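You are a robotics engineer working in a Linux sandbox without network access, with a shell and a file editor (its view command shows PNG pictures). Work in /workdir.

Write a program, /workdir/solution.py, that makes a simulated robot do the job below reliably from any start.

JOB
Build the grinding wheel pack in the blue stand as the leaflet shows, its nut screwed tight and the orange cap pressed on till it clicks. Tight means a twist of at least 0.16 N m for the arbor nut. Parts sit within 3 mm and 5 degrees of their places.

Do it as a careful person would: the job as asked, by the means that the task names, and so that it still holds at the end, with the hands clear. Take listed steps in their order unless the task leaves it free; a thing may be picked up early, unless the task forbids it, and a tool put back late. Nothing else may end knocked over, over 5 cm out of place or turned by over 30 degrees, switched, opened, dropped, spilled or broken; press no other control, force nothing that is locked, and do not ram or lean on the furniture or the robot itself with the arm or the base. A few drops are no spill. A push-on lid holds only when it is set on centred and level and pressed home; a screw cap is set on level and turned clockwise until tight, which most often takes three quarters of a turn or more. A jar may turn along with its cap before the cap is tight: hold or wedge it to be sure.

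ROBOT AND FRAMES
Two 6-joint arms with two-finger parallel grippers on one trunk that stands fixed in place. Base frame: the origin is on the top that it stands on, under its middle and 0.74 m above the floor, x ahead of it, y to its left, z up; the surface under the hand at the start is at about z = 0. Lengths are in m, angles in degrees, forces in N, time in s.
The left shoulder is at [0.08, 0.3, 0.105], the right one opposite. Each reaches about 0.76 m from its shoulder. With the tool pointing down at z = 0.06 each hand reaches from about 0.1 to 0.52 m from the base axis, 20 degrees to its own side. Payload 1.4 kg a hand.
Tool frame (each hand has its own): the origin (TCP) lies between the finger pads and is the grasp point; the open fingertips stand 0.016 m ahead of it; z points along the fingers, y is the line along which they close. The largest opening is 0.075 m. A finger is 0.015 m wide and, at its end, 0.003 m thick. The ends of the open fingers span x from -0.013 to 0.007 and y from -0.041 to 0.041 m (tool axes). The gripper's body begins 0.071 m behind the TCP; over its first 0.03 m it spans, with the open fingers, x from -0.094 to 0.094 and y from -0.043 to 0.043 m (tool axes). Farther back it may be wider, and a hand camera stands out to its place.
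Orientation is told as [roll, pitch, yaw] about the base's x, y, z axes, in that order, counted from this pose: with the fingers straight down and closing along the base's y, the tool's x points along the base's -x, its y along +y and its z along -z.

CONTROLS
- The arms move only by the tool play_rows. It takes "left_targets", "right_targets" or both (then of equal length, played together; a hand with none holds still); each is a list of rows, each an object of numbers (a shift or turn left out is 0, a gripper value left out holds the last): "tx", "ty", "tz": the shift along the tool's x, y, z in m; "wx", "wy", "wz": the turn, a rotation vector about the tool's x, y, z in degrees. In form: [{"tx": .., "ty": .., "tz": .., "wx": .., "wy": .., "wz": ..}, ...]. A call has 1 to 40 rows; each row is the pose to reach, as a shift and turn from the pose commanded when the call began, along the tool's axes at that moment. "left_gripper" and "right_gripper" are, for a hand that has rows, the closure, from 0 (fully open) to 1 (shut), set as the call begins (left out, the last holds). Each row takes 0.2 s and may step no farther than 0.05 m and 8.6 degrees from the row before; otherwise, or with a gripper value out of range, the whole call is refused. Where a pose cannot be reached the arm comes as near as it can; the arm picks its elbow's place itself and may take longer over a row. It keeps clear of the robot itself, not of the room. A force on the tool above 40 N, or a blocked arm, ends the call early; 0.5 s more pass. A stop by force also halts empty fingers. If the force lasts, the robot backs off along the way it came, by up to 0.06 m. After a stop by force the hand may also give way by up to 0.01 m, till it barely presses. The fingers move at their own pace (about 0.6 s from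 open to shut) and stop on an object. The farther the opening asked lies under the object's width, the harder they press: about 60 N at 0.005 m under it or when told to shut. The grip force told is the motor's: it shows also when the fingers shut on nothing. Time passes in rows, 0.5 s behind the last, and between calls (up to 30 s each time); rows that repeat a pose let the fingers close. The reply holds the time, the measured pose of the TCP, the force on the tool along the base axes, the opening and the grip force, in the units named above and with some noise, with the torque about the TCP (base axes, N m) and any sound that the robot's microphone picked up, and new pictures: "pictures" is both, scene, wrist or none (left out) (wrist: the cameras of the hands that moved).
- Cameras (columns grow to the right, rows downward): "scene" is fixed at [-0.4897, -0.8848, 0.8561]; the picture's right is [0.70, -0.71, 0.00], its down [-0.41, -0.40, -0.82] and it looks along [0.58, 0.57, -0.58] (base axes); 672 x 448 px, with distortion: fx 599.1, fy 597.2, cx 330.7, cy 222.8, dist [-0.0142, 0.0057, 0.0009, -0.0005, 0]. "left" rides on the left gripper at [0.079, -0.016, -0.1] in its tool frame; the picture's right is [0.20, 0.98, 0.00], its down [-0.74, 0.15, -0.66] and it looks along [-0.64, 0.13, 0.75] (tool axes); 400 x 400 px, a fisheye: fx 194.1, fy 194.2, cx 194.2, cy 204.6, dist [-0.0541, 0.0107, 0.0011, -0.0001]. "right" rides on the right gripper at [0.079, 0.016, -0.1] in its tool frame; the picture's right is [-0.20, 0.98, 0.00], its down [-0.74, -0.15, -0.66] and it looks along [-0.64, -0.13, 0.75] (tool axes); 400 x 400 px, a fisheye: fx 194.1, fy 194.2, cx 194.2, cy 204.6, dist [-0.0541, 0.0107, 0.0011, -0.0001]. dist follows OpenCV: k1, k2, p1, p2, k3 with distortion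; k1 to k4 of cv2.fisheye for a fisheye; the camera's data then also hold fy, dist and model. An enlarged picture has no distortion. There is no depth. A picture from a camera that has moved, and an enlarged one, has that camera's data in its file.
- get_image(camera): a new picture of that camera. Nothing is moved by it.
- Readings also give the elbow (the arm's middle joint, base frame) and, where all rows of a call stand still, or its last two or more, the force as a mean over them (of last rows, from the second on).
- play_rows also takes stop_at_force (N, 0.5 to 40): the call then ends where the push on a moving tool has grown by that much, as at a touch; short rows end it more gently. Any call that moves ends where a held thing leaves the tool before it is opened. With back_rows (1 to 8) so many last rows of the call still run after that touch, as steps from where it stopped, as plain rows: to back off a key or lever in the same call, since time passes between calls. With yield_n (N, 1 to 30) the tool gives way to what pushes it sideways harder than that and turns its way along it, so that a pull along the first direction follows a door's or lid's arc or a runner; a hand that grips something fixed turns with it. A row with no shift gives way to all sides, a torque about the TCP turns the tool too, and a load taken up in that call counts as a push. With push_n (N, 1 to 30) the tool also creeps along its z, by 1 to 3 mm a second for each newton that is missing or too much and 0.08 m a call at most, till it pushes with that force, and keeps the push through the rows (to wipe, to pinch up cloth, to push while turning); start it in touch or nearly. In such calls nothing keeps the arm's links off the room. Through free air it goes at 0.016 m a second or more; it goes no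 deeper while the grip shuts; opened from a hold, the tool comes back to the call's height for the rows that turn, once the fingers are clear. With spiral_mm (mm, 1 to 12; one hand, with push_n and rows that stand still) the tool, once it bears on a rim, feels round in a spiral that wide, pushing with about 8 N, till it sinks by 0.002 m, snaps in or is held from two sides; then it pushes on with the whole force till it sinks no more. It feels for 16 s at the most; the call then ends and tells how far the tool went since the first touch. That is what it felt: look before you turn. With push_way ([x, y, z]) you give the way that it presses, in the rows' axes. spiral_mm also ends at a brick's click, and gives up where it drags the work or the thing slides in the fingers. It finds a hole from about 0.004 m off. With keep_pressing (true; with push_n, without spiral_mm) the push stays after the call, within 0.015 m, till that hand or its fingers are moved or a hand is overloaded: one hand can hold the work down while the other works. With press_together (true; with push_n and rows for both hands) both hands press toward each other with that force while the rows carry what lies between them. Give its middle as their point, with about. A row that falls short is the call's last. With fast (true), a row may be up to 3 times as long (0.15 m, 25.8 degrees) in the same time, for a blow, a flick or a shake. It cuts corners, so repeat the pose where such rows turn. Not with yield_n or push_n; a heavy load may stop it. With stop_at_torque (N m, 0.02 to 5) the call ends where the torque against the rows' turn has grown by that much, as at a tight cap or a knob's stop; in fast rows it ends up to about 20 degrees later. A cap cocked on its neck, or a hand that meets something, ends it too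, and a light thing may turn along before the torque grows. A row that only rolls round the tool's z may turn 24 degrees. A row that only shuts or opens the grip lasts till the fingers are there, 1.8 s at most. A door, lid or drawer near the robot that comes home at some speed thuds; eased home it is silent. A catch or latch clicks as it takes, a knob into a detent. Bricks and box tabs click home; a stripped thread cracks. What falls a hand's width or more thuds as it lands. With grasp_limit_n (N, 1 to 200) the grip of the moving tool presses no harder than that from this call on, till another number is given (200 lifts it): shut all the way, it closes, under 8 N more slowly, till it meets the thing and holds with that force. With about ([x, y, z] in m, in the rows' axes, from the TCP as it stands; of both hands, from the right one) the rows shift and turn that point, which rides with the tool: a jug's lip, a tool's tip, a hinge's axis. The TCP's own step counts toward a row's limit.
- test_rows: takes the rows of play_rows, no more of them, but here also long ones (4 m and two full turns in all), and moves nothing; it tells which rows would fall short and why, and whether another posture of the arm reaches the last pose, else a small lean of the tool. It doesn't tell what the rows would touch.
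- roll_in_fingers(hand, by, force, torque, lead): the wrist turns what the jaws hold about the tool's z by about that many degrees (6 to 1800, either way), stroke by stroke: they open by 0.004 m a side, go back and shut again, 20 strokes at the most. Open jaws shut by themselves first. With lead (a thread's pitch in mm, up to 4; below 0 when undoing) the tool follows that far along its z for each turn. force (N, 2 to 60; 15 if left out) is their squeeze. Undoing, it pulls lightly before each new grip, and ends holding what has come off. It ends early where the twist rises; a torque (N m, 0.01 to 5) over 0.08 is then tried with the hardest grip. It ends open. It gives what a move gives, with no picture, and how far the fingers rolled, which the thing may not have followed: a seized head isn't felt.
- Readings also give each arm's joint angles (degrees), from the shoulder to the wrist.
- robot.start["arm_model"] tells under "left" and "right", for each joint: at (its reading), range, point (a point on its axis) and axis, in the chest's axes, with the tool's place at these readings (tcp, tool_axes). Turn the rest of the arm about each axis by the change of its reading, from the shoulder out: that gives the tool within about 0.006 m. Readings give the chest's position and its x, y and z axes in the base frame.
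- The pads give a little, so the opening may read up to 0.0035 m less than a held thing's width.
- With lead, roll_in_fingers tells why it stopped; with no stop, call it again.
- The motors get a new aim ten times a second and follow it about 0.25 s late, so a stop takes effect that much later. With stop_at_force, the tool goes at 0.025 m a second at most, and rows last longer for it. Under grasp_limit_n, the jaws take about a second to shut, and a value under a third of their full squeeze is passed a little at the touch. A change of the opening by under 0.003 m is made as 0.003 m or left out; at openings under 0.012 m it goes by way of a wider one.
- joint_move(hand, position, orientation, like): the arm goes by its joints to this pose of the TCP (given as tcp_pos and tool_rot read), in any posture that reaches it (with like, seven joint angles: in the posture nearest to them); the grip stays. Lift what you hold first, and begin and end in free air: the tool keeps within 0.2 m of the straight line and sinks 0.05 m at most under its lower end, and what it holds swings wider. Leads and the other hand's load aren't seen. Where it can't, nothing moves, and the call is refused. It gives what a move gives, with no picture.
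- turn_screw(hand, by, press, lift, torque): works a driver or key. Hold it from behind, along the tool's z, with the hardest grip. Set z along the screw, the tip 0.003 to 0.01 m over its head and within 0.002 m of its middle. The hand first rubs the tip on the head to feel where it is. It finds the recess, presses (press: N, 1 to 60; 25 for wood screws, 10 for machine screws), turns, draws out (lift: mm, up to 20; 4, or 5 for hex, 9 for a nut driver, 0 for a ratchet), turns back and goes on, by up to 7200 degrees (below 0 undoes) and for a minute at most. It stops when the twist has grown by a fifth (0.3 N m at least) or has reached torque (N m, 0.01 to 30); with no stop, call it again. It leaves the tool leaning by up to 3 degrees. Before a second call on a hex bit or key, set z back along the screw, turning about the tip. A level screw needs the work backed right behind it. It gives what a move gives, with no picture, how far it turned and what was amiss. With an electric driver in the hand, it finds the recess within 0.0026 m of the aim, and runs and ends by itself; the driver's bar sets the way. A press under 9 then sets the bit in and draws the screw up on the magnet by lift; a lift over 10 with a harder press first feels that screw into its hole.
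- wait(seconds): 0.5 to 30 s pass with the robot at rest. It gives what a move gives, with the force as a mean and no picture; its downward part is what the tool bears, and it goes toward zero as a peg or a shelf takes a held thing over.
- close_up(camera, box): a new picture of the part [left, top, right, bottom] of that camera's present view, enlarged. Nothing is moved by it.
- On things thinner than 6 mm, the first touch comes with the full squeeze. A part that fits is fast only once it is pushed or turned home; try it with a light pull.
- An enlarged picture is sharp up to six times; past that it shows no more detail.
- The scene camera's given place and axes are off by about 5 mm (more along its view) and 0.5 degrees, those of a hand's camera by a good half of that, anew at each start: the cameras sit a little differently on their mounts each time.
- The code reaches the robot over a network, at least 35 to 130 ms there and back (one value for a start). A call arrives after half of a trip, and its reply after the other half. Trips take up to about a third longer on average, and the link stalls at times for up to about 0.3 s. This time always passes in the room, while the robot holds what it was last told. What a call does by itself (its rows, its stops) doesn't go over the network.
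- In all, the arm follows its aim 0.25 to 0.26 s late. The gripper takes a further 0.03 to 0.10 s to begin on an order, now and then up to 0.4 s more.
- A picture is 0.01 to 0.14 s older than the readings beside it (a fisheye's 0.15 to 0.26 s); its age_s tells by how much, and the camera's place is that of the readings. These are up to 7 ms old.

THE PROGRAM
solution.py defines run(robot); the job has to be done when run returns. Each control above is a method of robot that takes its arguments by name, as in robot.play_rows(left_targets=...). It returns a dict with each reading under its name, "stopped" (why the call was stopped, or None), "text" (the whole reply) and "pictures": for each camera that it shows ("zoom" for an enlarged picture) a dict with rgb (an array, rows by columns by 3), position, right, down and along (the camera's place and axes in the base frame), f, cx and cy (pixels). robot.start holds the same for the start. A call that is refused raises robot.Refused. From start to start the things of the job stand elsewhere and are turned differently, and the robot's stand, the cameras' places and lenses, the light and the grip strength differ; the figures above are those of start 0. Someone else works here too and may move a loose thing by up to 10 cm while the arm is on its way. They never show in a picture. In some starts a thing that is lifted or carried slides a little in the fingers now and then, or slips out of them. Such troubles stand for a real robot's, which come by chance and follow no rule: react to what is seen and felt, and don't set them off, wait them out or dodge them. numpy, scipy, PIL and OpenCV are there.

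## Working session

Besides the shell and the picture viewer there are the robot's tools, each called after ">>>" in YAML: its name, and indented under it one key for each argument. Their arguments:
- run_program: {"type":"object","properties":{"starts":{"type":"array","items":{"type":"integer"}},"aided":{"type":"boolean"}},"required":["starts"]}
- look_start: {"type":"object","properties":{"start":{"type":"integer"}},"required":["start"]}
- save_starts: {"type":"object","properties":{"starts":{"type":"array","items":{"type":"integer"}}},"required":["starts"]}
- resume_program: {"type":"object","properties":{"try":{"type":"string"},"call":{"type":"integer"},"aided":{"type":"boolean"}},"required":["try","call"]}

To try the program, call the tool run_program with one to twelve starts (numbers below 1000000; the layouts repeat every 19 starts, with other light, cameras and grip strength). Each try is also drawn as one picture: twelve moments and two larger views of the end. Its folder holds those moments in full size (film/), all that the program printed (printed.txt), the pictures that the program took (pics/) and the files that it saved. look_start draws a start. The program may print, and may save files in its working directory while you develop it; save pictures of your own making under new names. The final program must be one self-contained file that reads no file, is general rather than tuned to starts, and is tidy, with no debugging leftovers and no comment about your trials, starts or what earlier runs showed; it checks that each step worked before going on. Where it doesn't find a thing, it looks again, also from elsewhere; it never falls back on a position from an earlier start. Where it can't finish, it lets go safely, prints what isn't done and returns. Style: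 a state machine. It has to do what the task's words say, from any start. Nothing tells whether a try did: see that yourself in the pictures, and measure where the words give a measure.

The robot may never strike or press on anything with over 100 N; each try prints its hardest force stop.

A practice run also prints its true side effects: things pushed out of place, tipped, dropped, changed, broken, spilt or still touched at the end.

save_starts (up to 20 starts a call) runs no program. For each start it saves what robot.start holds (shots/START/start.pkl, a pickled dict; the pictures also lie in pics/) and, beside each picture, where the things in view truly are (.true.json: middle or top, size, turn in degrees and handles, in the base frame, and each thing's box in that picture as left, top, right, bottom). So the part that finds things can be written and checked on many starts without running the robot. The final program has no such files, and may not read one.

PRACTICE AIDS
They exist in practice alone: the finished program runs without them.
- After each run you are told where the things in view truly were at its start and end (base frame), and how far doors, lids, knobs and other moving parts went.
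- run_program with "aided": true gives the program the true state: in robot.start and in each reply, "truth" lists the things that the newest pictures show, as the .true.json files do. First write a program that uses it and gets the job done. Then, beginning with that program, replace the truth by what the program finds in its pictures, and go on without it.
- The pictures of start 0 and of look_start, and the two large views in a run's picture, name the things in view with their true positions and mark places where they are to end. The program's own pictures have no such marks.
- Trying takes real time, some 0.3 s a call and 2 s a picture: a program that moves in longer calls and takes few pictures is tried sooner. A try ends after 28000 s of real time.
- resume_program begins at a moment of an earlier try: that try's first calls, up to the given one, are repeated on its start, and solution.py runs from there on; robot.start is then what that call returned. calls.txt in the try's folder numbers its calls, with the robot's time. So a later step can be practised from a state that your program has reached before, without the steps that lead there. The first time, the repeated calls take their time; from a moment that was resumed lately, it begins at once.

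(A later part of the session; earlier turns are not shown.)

```bash
cd /workdir && cp dev/solution_067.py solution.py; for s in 140 136; do echo "--- $s"; grep -E "twist push 10" runs/068_start$s/log.txt | tail -6 | cut -c1-200; sed -n '/== tighten/,/== check/p' runs/068_start$s/log.txt | cut -c1-220; done
```

```text
--- 140
[503 1010s]   twist push 10 Tz 0.14 z 162.1 r nut [0.279, 0.026, 0.199] y-17.0 t0 | arbor [0.28, 0.026, 0.103] y-35.0 t0 rel 18.0
[508 1025s]   twist push 10 Tz 0.15 z 160.6 r nut [0.279, 0.026, 0.199] y-17.0 t0 | arbor [0.28, 0.026, 0.103] y-35.0 t0 rel 18.0
[513 1040s]   twist push 10 Tz 0.15 z 161.8 r nut [0.279, 0.026, 0.199] y-17.0 t0 | arbor [0.28, 0.026, 0.103] y-35.0 t0 rel 18.0
[518 1054s]   twist push 10 Tz 0.13 z 160.7 r nut [0.279, 0.026, 0.199] y-17.0 t0 | arbor [0.28, 0.026, 0.103] y-36.0 t0 rel 19.0
[524 1069s]   twist push 10 Tz 0.26 z 160.0 r nut [0.279, 0.026, 0.199] y-17.0 t0 | arbor [0.28, 0.026, 0.103] y-82.0 t0 rel 65.0
[529 1084s]   twist push 10 Tz 0.23 z 160.7 r nut [0.279, 0.026, 0.199] y-17.0 t0 | arbor [0.28, 0.026, 0.103] y-180.0 t0 rel 163.0
[530 1085s] == tighten arbor nut
[531 1087s]     grip (np.float64(0.054),) gap 54.0 0.0
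[532 1090s]     move l 11 miss [ 0.  -0.1 -0.2 -0.2  0.  -0.3] lead [-0.6  0.4 -1.3  1.3 -1.6 -1.2] F [ 0.   3.2 -2.8] T [-0.05, 0.01, -0.12] z 181.5
[533 1093s]     move l 6 miss [ 0.2  0.3 -0.6 -0.2 -0.1  0.2] lead [ 0.3  1.3 -1.6  1.5  1.2  1. ] F [-4.5  4.3 -5.3] T [0.0, -0.08, 0.14] z 181.0
[533 1093s]   twist push 0.0 Tz 0.15 z 159.4 r nut [0.279, 0.026, 0.199] y-17.0 t0 | arbor [0.28, 0.026, 0.103] y180.0 t0 rel 163.0
[534 1095s]     grip (np.float64(0.054),) gap 54.0 0.0
[535 1097s]     move l 6 miss [ 0.1 -1.   1.4 -0.2 -0.4 -0.4] lead [-0.4  0.5 -1.1  1.3 -1.2 -1.2] F [-1.3  4.2 -4.2] T [-0.1, 0.01, -0.08] z 183.1
[536 1099s]     grip (0.0,) gap 39.0 55.4
[537 1101s]     move l 1 miss [ 0.9  0.5  0.6  0.3 -0.2 -0.1] lead [ 0.3  4.1  2.3  5.4  1.5 -1. ] F [-2.6  3.  10.6] T [-0.27, -0.23, -0.12] z 182.2
[538 1103s]     move l 6 miss [-0.9  1.7 -6.   1.9  0.9  1.8] lead [ 0.7  6.5  4.9  8.6 -0.2  3. ] F [-3.6  1.  22.3] T [-0.19, -0.23, 0.4] z 175.7
[538 1103s]   twist push 27 Tz 0.41 z 153.9 r nut [0.279, 0.026, 0.199] y-17.0 t0 | arbor [0.28, 0.026, 0.103] y160.0 t0 rel 183.0
[539 1105s]     move l 1 miss [ 0.6 -0.1  1.1 -0.1  0.2  0.7] lead [ 0.2 -1.6  1.1 -1.5  1.2  1.5] F [ 3.4 -4.5  4. ] T [0.25, 0.12, 0.19] z 182.8
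[540 1107s]     grip (np.float64(0.054),) gap 54.0 0.1
[541 1110s]     move l 6 miss [ 0.4 -2.   0.5 -0.2 -0.3 -0.3] lead [-0.4  0.2 -1.   1.4 -1.3 -1.1] F [-0.7  3.6 -3. ] T [-0.11, 0.01, -0.03] z 182.2
[542 1111s]     move l 1 miss [ 0.8 -0.4  0.   0.1 -0.1  0.2] lead [ 0.4 -0.8  0.5  1.2 -0.9 -0.9] F [ 2.3 -3.7  0.4] T [-0.09, -0.05, -0.07] z 181.7
[543 1113s]     grip (0.0,) gap 39.0 55.8
[544 1115s]     move l 1 miss [-1.1  0.6 -0.5  0.2 -0.1 -0. ] lead [-0.1  2.5  3.9  5.2  1.6  1.1] F [ 2.7 -3.4 14.6] T [0.16, 0.05, 0.15] z 181.2
[545 1117s]     move l 6 miss [-1.   2.5 -7.8  2.4  1.2  1.8] lead [ 0.6  7.1  5.9  9.5 -0.6  2.9] F [-3.9  1.5 24.3] T [-0.17, -0.37, 0.41] z 173.9
[545 1117s]   twist push 31 Tz 0.42 z 152.1 r nut [0.279, 0.026, 0.199] y-17.0 t0 | arbor [0.28, 0.026, 0.103] y126.0 t0 rel 217.0
[546 1119s]     move l 1 miss [0.1 0.3 0.1 0.2 0.5 0.6] lead [ 0.2 -1.8  1.2 -1.8  1.1  1.4] F [ 3.7 -4.9  2.9] T [0.19, 0.07, 0.16] z 181.7
[547 1121s]    TEXT play_rows ["left hand out of reach, approached as far as the arm can: row 1 (row 1: the arm can't take that pose from this posture; short by 0.0 m and 3.0 degrees)"]
[548 1122s]     grip (np.float64(0.054),) gap 54.0 0.0
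[548 1122s] == check arbor nut
--- 136
[487 1020s]   twist push 10 Tz 0.16 z 161.0 r nut [0.265, 0.133, 0.167] y79.0 t0 | arbor [0.265, 0.133, 0.103] y-63.0 t0 rel 142.0
[492 1036s]   twist push 10 Tz 0.18 z 160.6 r nut [0.266, 0.133, 0.166] y-30.0 t0 | arbor [0.265, 0.133, 0.103] y-63.0 t0 rel 33.0
[497 1052s]   twist push 10 Tz 0.14 z 160.8 r nut [0.266, 0.132, 0.166] y-139.0 t0 | arbor [0.266, 0.133, 0.103] y-64.0 t0 rel 285.0
[502 1068s]   twist push 10 Tz 0.12 z 159.9 r nut [0.265, 0.133, 0.165] y111.0 t0 | arbor [0.265, 0.133, 0.103] y-64.0 t0 rel 175.0
[507 1084s]   twist push 10 Tz 0.27 z 159.4 r nut [0.266, 0.133, 0.165] y3.0 t0 | arbor [0.266, 0.133, 0.103] y-103.0 t0 rel 106.0
[513 1101s]   twist push 10 Tz 0.23 z 158.7 r nut [0.265, 0.133, 0.165] y-107.0 t0 | arbor [0.265, 0.133, 0.103] y149.0 t0 rel 104.0
[514 1103s] == tighten arbor nut
[515 1105s]     grip (np.float64(0.054),) gap 54.2 0.1
[516 1109s]     move l 13 miss [ 1.3 -0.9  0.5 -0.2 -0.1 -0.5] lead [-0.9  1.  -1.1  1.6 -1.5 -1.4] F [-2.8  4.9 -4.1] T [-0.06, -0.06, -0.08] z 179.5
[517 1112s]     move l 6 miss [ 0.6  0.   0.3 -0.3 -0.1  0.3] lead [ 0.6  1.3 -1.4  1.5  0.9  0.9] F [-4.3  0.1 -4.7] T [-0.03, -0.14, 0.09] z 179.3
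[517 1112s]   twist push 0.0 Tz 0.11 z 160.4 r nut [0.266, 0.132, 0.165] y-108.0 t0 | arbor [0.266, 0.132, 0.103] y147.0 t0 rel 105.0
[518 1113s]     grip (np.float64(0.054),) gap 54.2 0.2
[519 1116s]     move l 6 miss [-0.2  0.   0.5  0.1  0.1 -0.3] lead [-0.8  1.1 -1.1  1.2 -1.3 -1.1] F [-1.7  4.3 -3.6] T [-0.1, -0.03, -0.08] z 179.5
[520 1118s]     grip (0.0,) gap 38.9 58.2
[521 1119s]     move l 1 miss [-0.5  0.  -0.1  0.2  0.  -0.3] lead [-0.6  2.1  3.8  3.1 -0.6 -1.1] F [ 2.6  0.1 16.4] T [0.05, 0.16, -0.12] z 178.8
[522 1122s]     move l 6 miss [-2.5  2.1 -5.4  1.1  2.   1.7] lead [ 0.7  4.8  4.5  9.4 -0.4  2.4] F [-3.9 -2.  19.1] T [0.01, -0.32, 0.37] z 173.6
[522 1122s]   twist push 27 Tz 0.39 z 154.5 r nut [0.265, 0.133, 0.165] y-140.0 t0 | arbor [0.265, 0.133, 0.103] y125.0 t0 rel 95.0
[523 1124s]     move l 1 miss [-1.6  0.5  0.1 -0.2  0.5  0.7] lead [-0.5 -1.   0.8 -1.9  0.8  1.4] F [ 3.6 -2.6  3.5] T [0.26, 0.25, 0.16] z 179.0
[524 1126s]     grip (np.float64(0.054),) gap 53.9 0.0
[525 1128s]     move l 6 miss [ 0.   0.2  1.5  0.1 -0.1 -0.1] lead [-0.7  1.2 -1.   1.1 -1.1 -1. ] F [-1.7  3.9 -5.8] T [-0.1, -0.03, -0.09] z 180.5
[526 1130s]     move l 1 miss [ 0.8 -0.2  0.3 -0.1 -0.   0.1] lead [ 0.2  0.7  1.  -1.5  0.4 -1. ] F [ 0.5 -0.5  2.7] T [0.13, 0.04, -0.06] z 179.3
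[527 1132s]     grip (0.0,) gap 38.9 58.3
[528 1133s]     move l 1 miss [-0.2 -0.7 -0.9  0.3  0.1 -0.2] lead [-0.5  2.   4.3  4.7  0.5 -0.9] F [ 3.  -0.5 17.6] T [-0.07, 0.09, -0.11] z 178.0
[529 1136s]     move l 6 miss [-1.9  0.9 -7.3  1.1  2.1  1.8] lead [ 0.8  5.3  5.1 11.2 -0.7  2.6] F [-3.2 -2.2 21.5] T [0.04, -0.29, 0.37] z 171.7
[529 1136s]   twist push 31 Tz 0.39 z 152.6 r nut [0.265, 0.133, 0.165] y-172.0 t0 | arbor [0.265, 0.133, 0.103] y96.0 t0 rel 92.0
[530 1138s]     move l 1 miss [ 0.4 -0.7 -0.2 -0.2  0.8  1. ] lead [ 0.4 -1.6  0.  -0.9  0.8  1.6] F [ 3.4 -3.1 -0.6] T [0.01, 0.02, 0.15] z 178.7
[531 1140s]     grip (np.float64(0.054),) gap 53.9 0.0
[531 1140s] == check arbor nut
```

```bash
cd /workdir && awk '$1>=515 && $1<=560 {printf "%s:%s:%s  ", $1,$2,substr($4,1,5)}' runs/067_start140/calls.txt; echo; echo; awk '$1>=524 && $1<=552 {printf "%s:%s:%s  ", $1,$2,substr($4,1,5)}' runs/068_start140/calls.txt
cat > solution.py <<'EOF'
def run(robot):
    print({k: robot.start.get(k) for k in ('left_ft_force', 'left_wrist_torque', 'left_finger_gap', 'left_tool_rot')})
    for camera in ('left', 'scene', 'right'):
        truth = robot.get_image(camera=camera).get('truth', [])
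        print(camera, [(t['name'], t['yaw'], t['centre']) for t in truth if t['name'] in ('arbor nut', 'grinding arbor')])
EOF
```

```text
515:1028.3:play_  516:1029.7:play_  517:1031.4:play_  518:1036.0:play_  519:1037.4:play_  520:1039.1:play_  521:1044.1:play_  522:1045.5:play_  523:1047.7:play_  524:1052.3:play_  525:1054.0:play_  526:1059.0:play_  527:1060.4:play_  528:1062.6:play_  529:1067.2:play_  530:1068.5:play_  531:1070.3:play_  532:1075.3:play_  533:1076.6:play_  534:1078.4:play_  535:1083.0:play_  536:1084.8:play_  537:1089.8:play_  538:1091.1:play_  539:1093.3:play_  540:1096.9:play_  541:1099.5:play_  542:1101.0:play_  543:1103.6:play_  544:1105.4:play_  545:1107.0:play_  546:1109.5:play_  547:1111.5:play_  548:1112.9:play_  549:1113.6:joint  550:1116.0:play_  551:1117.8:play_  552:1119.4:play_  553:1122.3:play_  554:1124.3:play_  555:1125.7:play_  556:1126.5:joint  557:1128.5:play_  558:1128.5:close  559:1129.4:close  560:1136.3:play_  

524:1069.3:play_  525:1070.7:play_  526:1072.4:play_  527:1076.8:play_  528:1078.6:play_  529:1083.6:play_  530:1085.0:play_  531:1086.8:play_  532:1090.4:play_  533:1093.0:play_  534:1094.6:play_  535:1097.4:play_  536:1099.2:play_  537:1100.8:play_  538:1103.3:play_  539:1105.2:play_  540:1107.4:play_  541:1110.0:play_  542:1111.3:play_  543:1113.1:play_  544:1114.7:play_  545:1117.4:play_  546:1119.4:play_  547:1120.8:play_  548:1121.6:joint  549:1123.5:play_  550:1123.6:close  551:1124.5:close  552:1131.1:play_  
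```

```bash
cd /workdir && cat solution.py
```

```text
def run(robot):
    print({k: robot.start.get(k) for k in ('left_ft_force', 'left_wrist_torque', 'left_finger_gap', 'left_tool_rot')})
    for camera in ('left', 'scene', 'right'):
        truth = robot.get_image(camera=camera).get('truth', [])
        print(camera, [(t['name'], t['yaw'], t['centre']) for t in truth if t['name'] in ('arbor nut', 'grinding arbor')])
```

>>> resume_program:
  try: "067_start140"
  call: 541
  aided: true

```text
start 140: the program ran to its end; ended at 1100 s after 3 calls; force stops 0; side effects: none; picture: runs/069_start140/film.png
truly, at the start (base frame, m): arbor stand middle [0.28, 0.025, 0.023], turned -82.0 degrees; grinding arbor middle [0.363, -0.295, 0.087], turned -90.0 degrees; gold flat wheel middle [0.152, 0.2, 0.005], turned 3.0 degrees; blue spacer middle [0.407, -0.172, 0.016], turned 88.0 degrees; green bevel wheel middle [0.336, 0.351, 0.014], turned -83.0 degrees; red spacer middle [0.282, -0.403, 0.005], turned -23.0 degrees; purple cup wheel middle [0.524, 0.406, 0.009], turned -15.0 degrees; yellow spacer middle [0.305, -0.347, 0.017], turned -39.0 degrees; brass washer middle [0.445, 0.332, 0.004], turned -46.0 degrees; thread cap middle [0.07, -0.154, 0.008], turned 145.0 degrees; wheel board middle [0.304, 0.262, 0.007], turned -83.0 degrees; spacer board middle [0.32, -0.21, 0.015], turned -90.0 degrees; duster middle [0.286, 0.542, 0.023], its own corners [[0.331, 0.58, 0.001], [0.387, 0.484, 0.002], [0.283, 0.556, 0.058], [0.262, 0.645, 0.001]], 23% lying open; leaflet middle [0.582, 0.05, 0.133], turned -90.0 degrees
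truly, at the end (base frame, m): arbor stand middle [0.28, 0.025, 0.023], turned -82.0 degrees; grinding arbor middle [0.28, 0.026, 0.103], turned -172.0 degrees; gold flat wheel middle [0.279, 0.026, 0.08], turned 152.0 degrees; green bevel wheel middle [0.279, 0.026, 0.106], turned 76.0 degrees; purple cup wheel middle [0.28, 0.026, 0.131], turned 147.0 degrees; yellow spacer middle [0.28, 0.026, 0.139], turned -112.0 degrees; brass washer middle [0.28, 0.026, 0.154], turned 123.0 degrees; arbor nut middle [0.28, 0.026, 0.165], turned -145.0 degrees; thread cap middle [0.07, -0.154, 0.008], turned 145.0 degrees; wheel board middle [0.304, 0.262, 0.007], turned -83.0 degrees; spacer board middle [0.32, -0.21, 0.015], turned -90.0 degrees; leaflet middle [0.582, 0.05, 0.133], turned -90.0 degrees
{'left_ft_force': [-5.2, 4.2, -4.5], 'left_wrist_torque': [-0.01, -0.08, 0.13], 'left_finger_gap': 0.054, 'left_tool_rot': [-0.5, -23.2, -66.8]}
left [('grinding arbor', -172.0, [0.28, 0.026, 0.103]), ('arbor nut', -145.0, [0.28, 0.026, 0.165])]
scene [('grinding arbor', -172.0, [0.28, 0.026, 0.103]), ('arbor nut', -145.0, [0.28, 0.026, 0.165])]
right [('grinding arbor', -172.0, [0.28, 0.026, 0.103]), ('arbor nut', -145.0, [0.28, 0.026, 0.165])]
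```

>>> resume_program:
  try: "067_start140"
  call: 557
  aided: true

```text
start 140: the program ran to its end; ended at 1129 s after 3 calls; force stops 0; side effects: none; picture: runs/070_start140/film.png
truly, at the start (base frame, m): arbor stand middle [0.28, 0.025, 0.023], turned -82.0 degrees; grinding arbor middle [0.363, -0.295, 0.087], turned -90.0 degrees; gold flat wheel middle [0.152, 0.2, 0.005], turned 3.0 degrees; blue spacer middle [0.407, -0.172, 0.016], turned 88.0 degrees; green bevel wheel middle [0.336, 0.351, 0.014], turned -83.0 degrees; red spacer middle [0.282, -0.403, 0.005], turned -23.0 degrees; purple cup wheel middle [0.524, 0.406, 0.009], turned -15.0 degrees; yellow spacer middle [0.305, -0.347, 0.017], turned -39.0 degrees; brass washer middle [0.445, 0.332, 0.004], turned -46.0 degrees; thread cap middle [0.07, -0.154, 0.008], turned 145.0 degrees; wheel board middle [0.304, 0.262, 0.007], turned -83.0 degrees; spacer board middle [0.32, -0.21, 0.015], turned -90.0 degrees; duster middle [0.286, 0.542, 0.023], its own corners [[0.331, 0.58, 0.001], [0.387, 0.484, 0.002], [0.283, 0.556, 0.058], [0.262, 0.645, 0.001]], 23% lying open; leaflet middle [0.582, 0.05, 0.133], turned -90.0 degrees
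truly, at the end (base frame, m): arbor stand middle [0.28, 0.025, 0.023], turned -82.0 degrees; grinding arbor middle [0.28, 0.026, 0.103], turned 145.0 degrees; gold flat wheel middle [0.279, 0.026, 0.08], turned 109.0 degrees; green bevel wheel middle [0.279, 0.026, 0.106], turned 34.0 degrees; purple cup wheel middle [0.279, 0.025, 0.131], turned 105.0 degrees; yellow spacer middle [0.279, 0.025, 0.139], turned -154.0 degrees; brass washer middle [0.28, 0.025, 0.154], turned 81.0 degrees; arbor nut middle [0.28, 0.026, 0.165], turned 159.0 degrees; thread cap middle [0.07, -0.154, 0.008], turned 145.0 degrees; wheel board middle [0.304, 0.262, 0.007], turned -83.0 degrees; leaflet middle [0.582, 0.05, 0.133], turned -90.0 degrees; spacer board middle [0.32, -0.21, 0.015], turned -90.0 degrees
{'left_ft_force': [-4.9, 4.9, -5.6], 'left_wrist_torque': [-0.06, -0.03, 0.02], 'left_finger_gap': 0.054, 'left_tool_rot': [-1.3, -22.7, -66.3]}
left [('grinding arbor', 145.0, [0.28, 0.026, 0.103]), ('arbor nut', 159.0, [0.28, 0.026, 0.165])]
scene [('grinding arbor', 145.0, [0.28, 0.026, 0.103]), ('arbor nut', 159.0, [0.28, 0.026, 0.165])]
right [('grinding arbor', 145.0, [0.28, 0.026, 0.103]), ('arbor nut', 159.0, [0.28, 0.026, 0.165])]
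```

```bash
cd /workdir && cp solution.py dev/probe.py && cp dev/solution_067.py solution.py && wc -l solution.py
```

```text
1983 solution.py
```

```bash
cd /workdir && cmp solution.py dev/solution_067.py && sed -n 1,40p solution.py && grep -n -i -E "open\(|pickle|truth|debug|trial|start [0-9]|earlier|todo|imwrite|np\.load|time\.sleep" solution.py; grep -n "print(" solution.py; grep -n "#" solution.py | cut -c1-150
```

```text
"""Builds the grinding wheel pack in the blue stand, in the leaflet's order.

The job is a state machine (class Job, at the end of this file):

    RISE -> CALIBRATE -> MAP -> SEARCH -> PICK -> ALIGN -> ... -> CHECK -> PICK for the next part, or FINISH

Between ALIGN and CHECK, the arbor goes through INSERT, a spacer, wheel or washer through SLIDE, the nut through
THREAD, SCREW and TIGHTEN, and the cap through PRESS. PASS_ON lays a badly held part down to take it up anew.
A step that fails its check raises a Setback, which leads to RECOVER.

Things are found with the hand cameras, by fitting their shapes to the pictures. Poses are 4 x 4 matrices in the
base frame; units are m, rad, N and N m unless told otherwise.
"""
import collections
import contextlib
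import copy
import enum
import heapq
import itertools

import cv2
import numpy as np
from scipy.optimize import least_squares
from scipy.spatial import ConvexHull
from scipy.spatial.transform import Rotation


# ---------------------------------------------------------------- poses

UP = np.array([0.0, 0.0, 1.0])
TOOL_DOWN = np.diag([-1.0, 1.0, -1.0])


def unit(v):
    return v / np.linalg.norm(v, axis=-1, keepdims=True)


def level(heading):
    """The level unit vector with this heading."""
    return np.stack([np.cos(heading), np.sin(heading), np.zeros_like(heading)], -1)
1730:                print(f'Setback with the {self.part.name}: {setback}')
1907:        print(f'The nut was turned with a twist of {max(felt):.2f} N m.')
1977:            print(f'Not done ({self.trouble or "too many attempts"}):', ', '.join(part.name for part in self.to_do))
1979:            print('The wheel pack is built, and its cap has clicked.')
28:# ---------------------------------------------------------------- poses
112:# ---------------------------------------------------------------- the arms' kinematics
118:# The elbow's range stops short of the stretched arm, where the joints answer too keenly to the tool's pose.
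191:# ---------------------------------------------------------------- pictures
256:# ---------------------------------------------------------------- solids, and fitting them to a picture
392:# A fitted pose, the inverse of its covariance, and the share of the borders that lie on edges in the picture.
444:# ---------------------------------------------------------------- the things of the job
446:TOPPLED = 1.0  # the tilt from which a part counts as lying on its side
493:# Tints: the way, in RGB, that a thing's colour stands out from what lies round it.
538:# ---------------------------------------------------------------- one arm
554:# How far each joint trails its command, going down and going up, and how that grows with its load.
557:# An arm's errors: the joints' offsets, their give under weight, their backlash, and the camera's seat.
771:# ---------------------------------------------------------------- locating things, and calibrating the arms by them
853:# ---------------------------------------------------------------- keeping clear of things
1025:# ---------------------------------------------------------------- searching the table
1030:SIGHT = 1.65  # how far off things are looked for, in heights of the camera
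1231:# ---------------------------------------------------------------- the bench: what is known of it, and working on it
1233:HOVER = 0.012  # how high over the socket or the arbor's tip a part is lined up
1234:SEAT_PLAY, SEAT_TILT = 0.003, 0.08  # how far a mounted part may be off its place
1236:# Where a hand looks from: how far out from its arm's base, how high, and with what lean.
1238:# Where to aim beside the axis (ahead of the hand, to its left), by how often the part has caught.
1303:        self.arm = self.arms[0]  # the arm at work
1305:        self.stand = None  # the stand's pose on the table
1306:        self.axis = None  # the stand's pose as the working hand last saw it
1308:        self.vain_searches = 0  # how often a search has come to nothing
1309:        self.handled = None  # the part that was gripped last, the only one that may have fallen
1310:        self.tried, self.catches = [], 0  # the grasps tried on the present part, and how often it has caught
1311:        self.height, self.turn = 0.0, 0.0  # the nut's height, and the hand's turn about it
1321:    # ------------------------------------------------------------ moving about
1387:    # ------------------------------------------------------------ looking
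1502:    # ------------------------------------------------------------ choosing how to take up and lay down
1619:    # ------------------------------------------------------------ gripping, and moving along and about the arbor
1707:# ---------------------------------------------------------------- the job, as a state machine
1711:PATIENCE = 30  # how often a state may be entered for one part
1712:VAIN_SEARCHES = 4  # how often a search may come to nothing
1720:        self.failed = self.trouble = None  # the state that last went wrong, and how
1721:        self.is_fast = False  # whether the nut was felt to be tight, or the cap heard to click
```

>>> run_program:
  starts: [148,149,151,152,153,154,155,156,157,158]

```text
start 148: the program ran to its end; ended at 1144 s after 568 calls; force stops 0; side effects: none; picture: runs/071_start148/film.png
truly, at the start (base frame, m): arbor stand middle [0.297, 0.033, 0.023], turned -88.0 degrees; grinding arbor middle [0.363, -0.295, 0.087], turned -90.0 degrees; red spacer middle [0.458, -0.275, 0.005], turned -28.0 degrees; gold flat wheel middle [0.289, 0.206, 0.013], turned -168.0 degrees; blue spacer middle [0.282, -0.185, 0.016], turned -101.0 degrees; green bevel wheel middle [0.354, 0.338, 0.014], turned -92.0 degrees; red spacer middle [0.227, -0.415, 0.005], turned -70.0 degrees; purple cup wheel middle [0.232, 0.361, 0.017], turned -21.0 degrees; yellow spacer middle [0.254, -0.088, 0.019], turned 14.0 degrees; brass washer middle [0.357, 0.454, 0.004], turned 174.0 degrees; arbor nut middle [0.527, 0.308, 0.006], turned 37.0 degrees; thread cap middle [0.087, -0.138, 0.008], turned -150.0 degrees; wheel board middle [0.309, 0.254, 0.007], turned -92.0 degrees; spacer board middle [0.32, -0.21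, 0.015], turned -90.0 degrees; duster middle [0.286, 0.542, 0.023], its own corners [[0.331, 0.58, 0.001], [0.387, 0.484, 0.002], [0.283, 0.556, 0.058], [0.262, 0.645, 0.001]], 23% lying open; leaflet middle [0.574, 0.04, 0.133], turned -90.0 degrees
truly, at the end (base frame, m): arbor stand middle [0.297, 0.033, 0.023], turned -88.0 degrees; grinding arbor middle [0.297, 0.033, 0.103], turned 111.0 degrees; gold flat wheel middle [0.297, 0.033, 0.08], turned -55.0 degrees; green bevel wheel middle [0.297, 0.033, 0.106], turned 2.0 degrees; purple cup wheel middle [0.297, 0.033, 0.131], turned 31.0 degrees; yellow spacer middle [0.297, 0.033, 0.139], turned 169.0 degrees; brass washer middle [0.297, 0.033, 0.154], turned 169.0 degrees; arbor nut middle [0.297, 0.033, 0.165], turned -91.0 degrees; thread cap middle [0.297, 0.033, 0.181], turned -147.0 degrees; duster middle [0.286, 0.542, 0.023], its own corners [[0.331, 0.58, 0.001], [0.387, 0.484, 0.002], [0.283, 0.556, 0.058], [0.262, 0.645, 0.001]], 23% lying open; wheel board middle [0.309, 0.254, 0.007], turned -92.0 degrees; spacer board middle [0.32, -0.21, 0.015], turned -90.0 degrees
Setback with the gold flat wheel: the gold flat wheel caught on its way down
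The nut was turned with a twist of 0.27 N m.
The wheel pack is built, and its cap has clicked.

start 149: the program ran to its end; ended at 1155 s after 566 calls; force stops 0; side effects: none; picture: runs/071_start149/film.png
truly, at the start (base frame, m): arbor stand middle [0.287, -0.168, 0.023], turned -86.0 degrees; grinding arbor middle [0.363, -0.495, 0.087], turned -90.0 degrees; red spacer middle [0.22, -0.435, 0.009], turned 99.0 degrees; gold flat wheel middle [0.235, 0.162, 0.013], turned 116.0 degrees; blue spacer middle [0.282, -0.381, 0.016], turned -164.0 degrees; green bevel wheel middle [0.362, 0.155, 0.014], turned -90.0 degrees; red spacer middle [0.412, -0.227, 0.005], turned -50.0 degrees; purple cup wheel middle [0.135, 0.014, 0.009], turned 132.0 degrees; yellow spacer middle [0.359, -0.552, 0.015], turned -96.0 degrees; brass washer middle [0.421, -0.047, 0.009], turned -91.0 degrees; arbor nut middle [0.506, 0.169, 0.006], turned 139.0 degrees; thread cap middle [0.191, -0.286, 0.008], turned -36.0 degrees; duster middle [0.286, 0.342, 0.023], its own corners [[0.331, 0.38, 0.001], [0.387, 0.284, 0.002], [0.283, 0.356, 0.058], [0.262, 0.445, 0.001]], 23% lying open; spacer board middle [0.32, -0.41, 0.015], turned -90.0 degrees; leaflet middle [0.575, -0.164, 0.133], turned -91.0 degrees; wheel board middle [0.32, 0.07, 0.007], turned -90.0 degrees
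truly, at the end (base frame, m): arbor stand middle [0.287, -0.168, 0.023], turned -86.0 degrees; grinding arbor middle [0.287, -0.168, 0.103], turned 128.0 degrees; red spacer middle [0.288, -0.168, 0.07], turned -86.0 degrees; gold flat wheel middle [0.288, -0.168, 0.08], turned -121.0 degrees; blue spacer middle [0.288, -0.168, 0.093], turned 60.0 degrees; green bevel wheel middle [0.288, -0.168, 0.106], turned 24.0 degrees; red spacer middle [0.288, -0.168, 0.117], turned 110.0 degrees; purple cup wheel middle [0.288, -0.168, 0.131], turned 157.0 degrees; yellow spacer middle [0.288, -0.168, 0.139], turned 128.0 degrees; brass washer middle [0.288, -0.168, 0.154], turned 68.0 degrees; arbor nut middle [0.287, -0.168, 0.165], turned -150.0 degrees; thread cap middle [0.287, -0.168, 0.181], turned 77.0 degrees; duster middle [0.286, 0.342, 0.023], its own corners [[0.331, 0.38, 0.001], [0.387, 0.284, 0.002], [0.283, 0.356, 0.058], [0.262, 0.445, 0.001]], 23% lying open; spacer board middle [0.32, -0.41, 0.015], turned -90.0 degrees; wheel board middle [0.32, 0.07, 0.007], turned -90.0 degrees
The nut was turned with a twist of 0.27 N m.
The wheel pack is built, and its cap has clicked.

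start 151: the program ran to its end; ended at 1091 s after 546 calls; force stops 0; side effects: none; picture: runs/071_start151/film.png
truly, at the start (base frame, m): arbor stand middle [0.284, 0.113, 0.023], turned -94.0 degrees; grinding arbor middle [0.363, -0.195, 0.087], turned -90.0 degrees; red spacer middle [0.239, -0.286, 0.005], turned -64.0 degrees; gold flat wheel middle [0.314, 0.297, 0.013], turned 25.0 degrees; blue spacer middle [0.571, -0.129, 0.008], turned 160.0 degrees; green bevel wheel middle [0.363, 0.455, 0.014], turned -90.0 degrees; red spacer middle [0.174, -0.06, 0.005], turned -8.0 degrees; purple cup wheel middle [0.162, 0.332, 0.009], turned 86.0 degrees; yellow spacer middle [0.401, -0.074, 0.019], turned -23.0 degrees; brass washer middle [0.392, 0.334, 0.012], turned 37.0 degrees; arbor nut middle [0.487, 0.39, 0.006], turned 172.0 degrees; thread cap middle [0.336, -0.297, 0.008], turned 89.0 degrees; wheel board middle [0.32, 0.37, 0.007], turned -90.0 degrees; spacer board middle [0.32, -0.11, 0.015], turned -90.0 degrees; leaflet middle [0.582, 0.125, 0.133], turned -87.0 degrees; duster middle [0.286, 0.642, 0.023], its own corners [[0.331, 0.68, 0.001], [0.387, 0.584, 0.002], [0.283, 0.656, 0.058], [0.262, 0.745, 0.001]], 23% lying open
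truly, at the end (base frame, m): arbor stand middle [0.284, 0.113, 0.023], turned -95.0 degrees; grinding arbor middle [0.284, 0.113, 0.103], turned 97.0 degrees; gold flat wheel middle [0.283, 0.113, 0.08], turned 132.0 degrees; green bevel wheel middle [0.284, 0.113, 0.106], turned -13.0 degrees; purple cup wheel middle [0.284, 0.113, 0.131], turned 161.0 degrees; yellow spacer middle [0.284, 0.113, 0.139], turned 151.0 degrees; brass washer middle [0.284, 0.113, 0.154], turned 136.0 degrees; arbor nut middle [0.284, 0.113, 0.165], turned 17.0 degrees; thread cap middle [0.284, 0.113, 0.181], turned 150.0 degrees; wheel board middle [0.32, 0.37, 0.007], turned -90.0 degrees; duster middle [0.286, 0.642, 0.023], its own corners [[0.331, 0.68, 0.001], [0.387, 0.584, 0.002], [0.283, 0.656, 0.058], [0.262, 0.745, 0.001]], 23% lying open; spacer board middle [0.32, -0.11, 0.015], turned -90.0 degrees
The nut was turned with a twist of 0.22 N m.
The wheel pack is built, and its cap has clicked.

start 152: the program ran to its end; ended at 1201 s after 577 calls; force stops 0; side effects: none; picture: runs/071_start152/film.png
truly, at the start (base frame, m): arbor stand middle [0.298, -0.087, 0.023], turned -88.0 degrees; grinding arbor middle [0.363, -0.395, 0.087], turned -90.0 degrees; red spacer middle [0.398, -0.262, 0.013], turned 62.0 degrees; gold flat wheel middle [0.388, 0.064, 0.013], turned 117.0 degrees; blue spacer middle [0.411, -0.088, 0.008], turned -166.0 degrees; green bevel wheel middle [0.363, 0.255, 0.014], turned -90.0 degrees; red spacer middle [0.228, -0.253, 0.011], turned 53.0 degrees; purple cup wheel middle [0.16, 0.065, 0.009], turned -88.0 degrees; yellow spacer middle [0.137, -0.247, 0.011], turned 71.0 degrees; brass washer middle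 [0.49, 0.229, 0.004], turned 126.0 degrees; arbor nut middle [0.082, 0.131, 0.006], turned 92.0 degrees; thread cap middle [0.162, -0.507, 0.008], turned 155.0 degrees; spacer board middle [0.32, -0.31, 0.015], turned -90.0 degrees; wheel board middle [0.32, 0.17, 0.007], turned -90.0 degrees; duster middle [0.286, 0.442, 0.023], its own corners [[0.331, 0.48, 0.001], [0.387, 0.384, 0.002], [0.283, 0.456, 0.058], [0.262, 0.545, 0.001]], 23% lying open; leaflet middle [0.568, -0.076, 0.133], turned -95.0 degrees
truly, at the end (base frame, m): arbor stand middle [0.298, -0.087, 0.023], turned -88.0 degrees; grinding arbor middle [0.298, -0.087, 0.103], turned 121.0 degrees; gold flat wheel middle [0.298, -0.087, 0.08], turned -112.0 degrees; blue spacer middle [0.298, -0.087, 0.093], turned -22.0 degrees; green bevel wheel middle [0.298, -0.087, 0.106], turned 13.0 degrees; red spacer middle [0.298, -0.087, 0.117], turned -73.0 degrees; purple cup wheel middle [0.298, -0.087, 0.131], turned 76.0 degrees; yellow spacer middle [0.298, -0.087, 0.139], turned -90.0 degrees; brass washer middle [0.298, -0.087, 0.154], turned -131.0 degrees; arbor nut middle [0.298, -0.087, 0.165], turned -126.0 degrees; thread cap middle [0.298, -0.087, 0.181], turned -102.0 degrees; duster middle [0.286, 0.442, 0.023], its own corners [[0.331, 0.48, 0.001], [0.387, 0.384, 0.002], [0.283, 0.456, 0.058], [0.262, 0.545, 0.001]], 23% lying open; wheel board middle [0.32, 0.17, 0.007], turned -90.0 degrees; spacer board middle [0.32, -0.31, 0.015], turned -90.0 degrees
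Setback with the blue spacer: the blue spacer is not where it was expected
The nut was turned with a twist of 0.30 N m.
The wheel pack is built, and its cap has clicked.

start 153: the program ran to its end; ended at 1129 s after 533 calls; force stops 0; side effects: none; picture: runs/071_start153/film.png
truly, at the start (base frame, m): arbor stand middle [0.31, 0.021, 0.023], turned -92.0 degrees; grinding arbor middle [0.363, -0.295, 0.087], turned -90.0 degrees; red spacer middle [0.262, -0.328, 0.013], turned 22.0 degrees; gold flat wheel middle [0.339, 0.155, 0.013], turned -30.0 degrees; blue spacer middle [0.098, -0.132, 0.008], turned 111.0 degrees; green bevel wheel middle [0.372, 0.346, 0.014], turned -91.0 degrees; red spacer middle [0.459, -0.251, 0.005], turned -8.0 degrees; purple cup wheel middle [0.182, 0.302, 0.009], turned 165.0 degrees; yellow spacer middle [0.2, -0.123, 0.011], turned -24.0 degrees; brass washer middle [0.432, 0.134, 0.008], turned 0.0 degrees; arbor nut middle [0.512, 0.312, 0.006], turned -141.0 degrees; thread cap middle [0.164, -0.011, 0.008], turned 136.0 degrees; wheel board middle [0.328, 0.262, 0.007], turned -91.0 degrees; spacer board middle [0.32, -0.21, 0.015], turned -90.0 degrees; duster middle [0.286, 0.542, 0.023], its own corners [[0.331, 0.58, 0.001], [0.387, 0.484, 0.002], [0.283, 0.556, 0.058], [0.262, 0.645, 0.001]], 23% lying open; leaflet middle [0.566, 0.049, 0.133], turned -91.0 degrees
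truly, at the end (base frame, m): arbor stand middle [0.31, 0.021, 0.023], turned -92.0 degrees; grinding arbor middle [0.309, 0.021, 0.103], turned 118.0 degrees; gold flat wheel middle [0.309, 0.021, 0.08], turned 104.0 degrees; green bevel wheel middle [0.309, 0.021, 0.106], turned 7.0 degrees; purple cup wheel middle [0.309, 0.021, 0.131], turned -120.0 degrees; yellow spacer middle [0.309, 0.021, 0.139], turned 150.0 degrees; brass washer middle [0.309, 0.021, 0.154], turned 110.0 degrees; arbor nut middle [0.309, 0.021, 0.165], turned 86.0 degrees; thread cap middle [0.309, 0.021, 0.181], turned 160.0 degrees; duster middle [0.286, 0.542, 0.023], its own corners [[0.331, 0.58, 0.001], [0.387, 0.484, 0.002], [0.283, 0.556, 0.058], [0.262, 0.645, 0.001]], 23% lying open; wheel board middle [0.328, 0.262, 0.007], turned -91.0 degrees; spacer board middle [0.32, -0.21, 0.015], turned -90.0 degrees
The nut was turned with a twist of 0.29 N m.
The wheel pack is built, and its cap has clicked.

start 154: the program ran to its end; ended at 1182 s after 581 calls; force stops 0; side effects: none; picture: runs/071_start154/film.png
truly, at the start (base frame, m): arbor stand middle [0.315, 0.148, 0.023], turned -87.0 degrees; grinding arbor middle [0.363, -0.195, 0.087], turned -90.0 degrees; red spacer middle [0.334, -0.054, 0.013], turned -11.0 degrees; gold flat wheel middle [0.322, 0.278, 0.013], turned 12.0 degrees; blue spacer middle [0.258, -0.284, 0.008], turned 41.0 degrees; green bevel wheel middle [0.363, 0.455, 0.014], turned -90.0 degrees; red spacer middle [0.176, -0.047, 0.005], turned -46.0 degrees; purple cup wheel middle [0.096, 0.475, 0.009], turned 66.0 degrees; yellow spacer middle [0.47, -0.243, 0.011], turned 22.0 degrees; brass washer middle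 [0.169, 0.247, 0.004], turned -109.0 degrees; arbor nut middle [0.471, 0.53, 0.006], turned 165.0 degrees; thread cap middle [0.279, -0.195, 0.016], turned 103.0 degrees; wheel board middle [0.32, 0.37, 0.007], turned -90.0 degrees; leaflet middle [0.557, 0.134, 0.133], turned -94.0 degrees; spacer board middle [0.32, -0.11, 0.015], turned -90.0 degrees; duster middle [0.286, 0.642, 0.023], its own corners [[0.331, 0.68, 0.001], [0.387, 0.584, 0.002], [0.283, 0.656, 0.058], [0.262, 0.745, 0.001]], 23% lying open
truly, at the end (base frame, m): arbor stand middle [0.315, 0.148, 0.023], turned -87.0 degrees; grinding arbor middle [0.315, 0.148, 0.103], turned 105.0 degrees; gold flat wheel middle [0.315, 0.149, 0.08], turned 141.0 degrees; blue spacer middle [0.315, 0.148, 0.093], turned -84.0 degrees; red spacer middle [0.315, 0.148, 0.07], turned 152.0 degrees; purple cup wheel middle [0.315, 0.148, 0.131], turned 69.0 degrees; yellow spacer middle [0.315, 0.148, 0.139], turned -138.0 degrees; brass washer middle [0.315, 0.148, 0.154], turned -29.0 degrees; arbor nut middle [0.315, 0.148, 0.165], turned -56.0 degrees; thread cap middle [0.315, 0.148, 0.181], turned 159.0 degrees; wheel board middle [0.32, 0.37, 0.007], turned -90.0 degrees; duster middle [0.286, 0.642, 0.023], its own corners [[0.331, 0.68, 0.001], [0.387, 0.584, 0.002], [0.283, 0.656, 0.058], [0.262, 0.745, 0.001]], 23% lying open; spacer board middle [0.321, -0.11, 0.015], turned -90.0 degrees
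The nut was turned with a twist of 0.30 N m.
The wheel pack is built, and its cap has clicked.

start 155: the program ran to its end; ended at 1090 s after 544 calls; force stops 0; side effects: none; picture: runs/071_start155/film.png
truly, at the start (base frame, m): arbor stand middle [0.266, 0.132, 0.023], turned -90.0 degrees; grinding arbor middle [0.363, -0.195, 0.087], turned -90.0 degrees; red spacer middle [0.241, -0.14, 0.013], turned 16.0 degrees; gold flat wheel middle [0.254, 0.256, 0.013], turned 78.0 degrees; blue spacer middle [0.404, 0.06, 0.008], turned -7.0 degrees; green bevel wheel middle [0.363, 0.455, 0.014], turned -90.0 degrees; red spacer middle [0.415, -0.121, 0.01], turned 169.0 degrees; purple cup wheel middle [0.171, 0.345, 0.009], turned -14.0 degrees; yellow spacer middle [0.454, -0.186, 0.011], turned 42.0 degrees; brass washer middle [0.4, 0.379, 0.012], turned -17.0 degrees; arbor nut middle [0.457, 0.463, 0.006], turned 55.0 degrees; thread cap middle [0.071, -0.126, 0.008], turned 157.0 degrees; wheel board middle [0.32, 0.37, 0.007], turned -90.0 degrees; spacer board middle [0.32, -0.11, 0.015], turned -90.0 degrees; leaflet middle [0.578, 0.103, 0.133], turned -96.0 degrees; duster middle [0.286, 0.642, 0.023], its own corners [[0.331, 0.68, 0.001], [0.387, 0.584, 0.002], [0.283, 0.656, 0.058], [0.262, 0.745, 0.001]], 23% lying open
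truly, at the end (base frame, m): arbor stand middle [0.266, 0.132, 0.023], turned -90.0 degrees; grinding arbor middle [0.265, 0.133, 0.103], turned 108.0 degrees; gold flat wheel middle [0.265, 0.133, 0.08], turned 173.0 degrees; green bevel wheel middle [0.265, 0.133, 0.106], turned -4.0 degrees; purple cup wheel middle [0.265, 0.133, 0.131], turned 45.0 degrees; yellow spacer middle [0.265, 0.133, 0.139], turned -116.0 degrees; brass washer middle [0.265, 0.133, 0.154], turned 86.0 degrees; arbor nut middle [0.265, 0.133, 0.165], turned -159.0 degrees; thread cap middle [0.265, 0.133, 0.181], turned -121.0 degrees; wheel board middle [0.32, 0.37, 0.007], turned -90.0 degrees; duster middle [0.286, 0.642, 0.023], its own corners [[0.331, 0.68, 0.001], [0.387, 0.584, 0.002], [0.283, 0.656, 0.058], [0.262, 0.745, 0.001]], 23% lying open; spacer board middle [0.32, -0.11, 0.015], turned -90.0 degrees
Setback with the arbor: the arbor caught on its way down
The nut was turned with a twist of 0.31 N m.
The wheel pack is built, and its cap has clicked.

start 156: the program ran to its end; ended at 1084 s after 521 calls; force stops 0; side effects: none; picture: runs/071_start156/film.png
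truly, at the start (base frame, m): arbor stand middle [0.29, -0.151, 0.023], turned -88.0 degrees; grinding arbor middle [0.366, -0.486, 0.087], turned -93.0 degrees; red spacer middle [0.194, -0.506, 0.005], turned -120.0 degrees; gold flat wheel middle [0.085, -0.1, 0.005], turned 69.0 degrees; blue spacer middle [0.408, -0.268, 0.014], turned -7.0 degrees; green bevel wheel middle [0.363, 0.155, 0.014], turned -90.0 degrees; red spacer middle [0.347, -0.318, 0.013], turned 43.0 degrees; purple cup wheel middle [0.158, 0.081, 0.009], turned -132.0 degrees; yellow spacer middle [0.299, -0.457, 0.019], turned 162.0 degrees; brass washer middle [0.567, 0.101, 0.004], turned -74.0 degrees; arbor nut middle [0.362, 0.013, 0.014], turned -89.0 degrees; thread cap middle [0.2, -0.334, 0.008], turned -139.0 degrees; duster middle [0.286, 0.342, 0.023], its own corners [[0.331, 0.38, 0.001], [0.387, 0.284, 0.002], [0.283, 0.356, 0.058], [0.262, 0.445, 0.001]], 23% lying open; spacer board middle [0.328, -0.398, 0.015], turned -93.0 degrees; leaflet middle [0.554, -0.178, 0.133], turned -90.0 degrees; wheel board middle [0.32, 0.07, 0.007], turned -90.0 degrees
truly, at the end (base frame, m): arbor stand middle [0.29, -0.151, 0.023], turned -88.0 degrees; grinding arbor middle [0.29, -0.152, 0.103], turned 130.0 degrees; gold flat wheel middle [0.29, -0.152, 0.08], turned 132.0 degrees; green bevel wheel middle [0.29, -0.152, 0.106], turned 29.0 degrees; purple cup wheel middle [0.29, -0.152, 0.131], turned -19.0 degrees; brass washer middle [0.29, -0.152, 0.154], turned 90.0 degrees; arbor nut middle [0.29, -0.152, 0.165], turned 107.0 degrees; thread cap middle [0.29, -0.152, 0.181], turned -47.0 degrees; duster middle [0.286, 0.342, 0.023], its own corners [[0.331, 0.38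, 0.001], [0.387, 0.284, 0.002], [0.283, 0.356, 0.058], [0.262, 0.445, 0.001]], 23% lying open; spacer board middle [0.328, -0.398, 0.015], turned -93.0 degrees; wheel board middle [0.32, 0.07, 0.007], turned -90.0 degrees
The nut was turned with a twist of 0.22 N m.
The wheel pack is built, and its cap has clicked.

start 157: the program ran to its end; ended at 1141 s after 569 calls; force stops 0; side effects: none; picture: runs/071_start157/film.png
truly, at the start (base frame, m): arbor stand middle [0.29, 0.13, 0.023], turned -90.0 degrees; grinding arbor middle [0.363, -0.195, 0.087], turned -90.0 degrees; red spacer middle [0.251, -0.176, 0.013], turned 111.0 degrees; gold flat wheel middle [0.237, 0.328, 0.013], turned -71.0 degrees; blue spacer middle [0.367, 0.028, 0.013], turned 98.0 degrees; green bevel wheel middle [0.362, 0.455, 0.014], turned -90.0 degrees; red spacer middle [0.515, -0.13, 0.005], turned -150.0 degrees; purple cup wheel middle [0.372, 0.255, 0.017], turned -62.0 degrees; yellow spacer middle [0.07, -0.114, 0.011], turned -91.0 degrees; brass washer middle [0.346, 0.335, 0.012], turned 152.0 degrees; arbor nut middle [0.241, 0.463, 0.014], turned 104.0 degrees; thread cap middle [0.284, -0.248, 0.012], turned -76.0 degrees; wheel board middle [0.32, 0.37, 0.007], turned -90.0 degrees; leaflet middle [0.551, 0.145, 0.133], turned -88.0 degrees; spacer board middle [0.32, -0.11, 0.015], turned -90.0 degrees; duster middle [0.286, 0.642, 0.023], its own corners [[0.331, 0.68, 0.001], [0.387, 0.584, 0.002], [0.283, 0.656, 0.058], [0.262, 0.745, 0.001]], 23% lying open
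truly, at the end (base frame, m): arbor stand middle [0.29, 0.13, 0.023], turned -90.0 degrees; grinding arbor middle [0.29, 0.13, 0.103], turned 102.0 degrees; gold flat wheel middle [0.289, 0.13, 0.08], turned 5.0 degrees; green bevel wheel middle [0.289, 0.13, 0.106], turned -2.0 degrees; red spacer middle [0.289, 0.13, 0.117], turned -8.0 degrees; purple cup wheel middle [0.29, 0.13, 0.131], turned 61.0 degrees; yellow spacer middle [0.29, 0.13, 0.139], turned -27.0 degrees; brass washer middle [0.29, 0.13, 0.154], turned -133.0 degrees; arbor nut middle [0.29, 0.13, 0.165], turned 143.0 degrees; thread cap middle [0.29, 0.13, 0.181], turned -41.0 degrees; duster middle [0.286, 0.642, 0.023], its own corners [[0.331, 0.68, 0.001], [0.387, 0.584, 0.002], [0.283, 0.656, 0.058], [0.262, 0.745, 0.001]], 23% lying open; wheel board middle [0.32, 0.37, 0.007], turned -90.0 degrees; spacer board middle [0.32, -0.11, 0.015], turned -90.0 degrees
Setback with the brass washer: stopped in row 6 (left hand): the held thing left the tool; the commanded pose is now the measured one
Setback with the arbor nut: stopped in row 8 (left hand): the held thing left the tool; the commanded pose is now the measured one
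The nut was turned with a twist of 0.32 N m.
The wheel pack is built, and its cap has clicked.

start 158: the program ran to its end; ended at 1189 s after 586 calls; force stops 0; side effects: none; picture: runs/071_start158/film.png
truly, at the start (base frame, m): arbor stand middle [0.248, -0.101, 0.023], turned -90.0 degrees; grinding arbor middle [0.298, -0.463, 0.087], turned -89.0 degrees; red spacer middle [0.297, -0.521, 0.009], turned 14.0 degrees; gold flat wheel middle [0.332, 0.037, 0.013], turned -23.0 degrees; blue spacer middle [0.153, -0.285, 0.012], turned -67.0 degrees; green bevel wheel middle [0.309, 0.213, 0.014], turned -92.0 degrees; red spacer middle [0.355, -0.38, 0.009], turned -105.0 degrees; purple cup wheel middle [0.477, 0.153, 0.009], turned 69.0 degrees; yellow spacer middle [0.413, -0.451, 0.011], turned -77.0 degrees; arbor nut middle [0.185, 0.221, 0.014], turned -113.0 degrees; thread cap middle [0.261, -0.218, 0.008], turned 5.0 degrees; spacer board middle [0.255, -0.378, 0.015], turned -89.0 degrees; leaflet middle [0.519, -0.116, 0.133], turned -92.0 degrees; duster middle [0.236, 0.392, 0.023], its own corners [[0.281, 0.43, 0.001], [0.337, 0.334, 0.002], [0.233, 0.406, 0.058], [0.212, 0.495, 0.001]], 23% lying open; wheel board middle [0.264, 0.129, 0.007], turned -92.0 degrees
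truly, at the end (base frame, m): arbor stand middle [0.248, -0.101, 0.023], turned -90.0 degrees; grinding arbor middle [0.248, -0.101, 0.103], turned 146.0 degrees; gold flat wheel middle [0.248, -0.102, 0.08], turned 112.0 degrees; green bevel wheel middle [0.248, -0.102, 0.106], turned 17.0 degrees; red spacer middle [0.248, -0.102, 0.117], turned 115.0 degrees; purple cup wheel middle [0.248, -0.102, 0.131], turned -122.0 degrees; yellow spacer middle [0.248, -0.102, 0.139], turned 148.0 degrees; brass washer middle [0.248, -0.101, 0.154], turned 30.0 degrees; arbor nut middle [0.248, -0.101, 0.165], turned 86.0 degrees; thread cap middle [0.248, -0.101, 0.181], turned 39.0 degrees; duster middle [0.236, 0.392, 0.023], its own corners [[0.281, 0.43, 0.001], [0.337, 0.334, 0.002], [0.233, 0.406, 0.058], [0.212, 0.495, 0.001]], 23% lying open; spacer board middle [0.254, -0.382, 0.015], turned -88.0 degrees; wheel board middle [0.264, 0.129, 0.007], turned -92.0 degrees
The nut was turned with a twist of 0.27 N m.
The wheel pack is built, and its cap has clicked.
```

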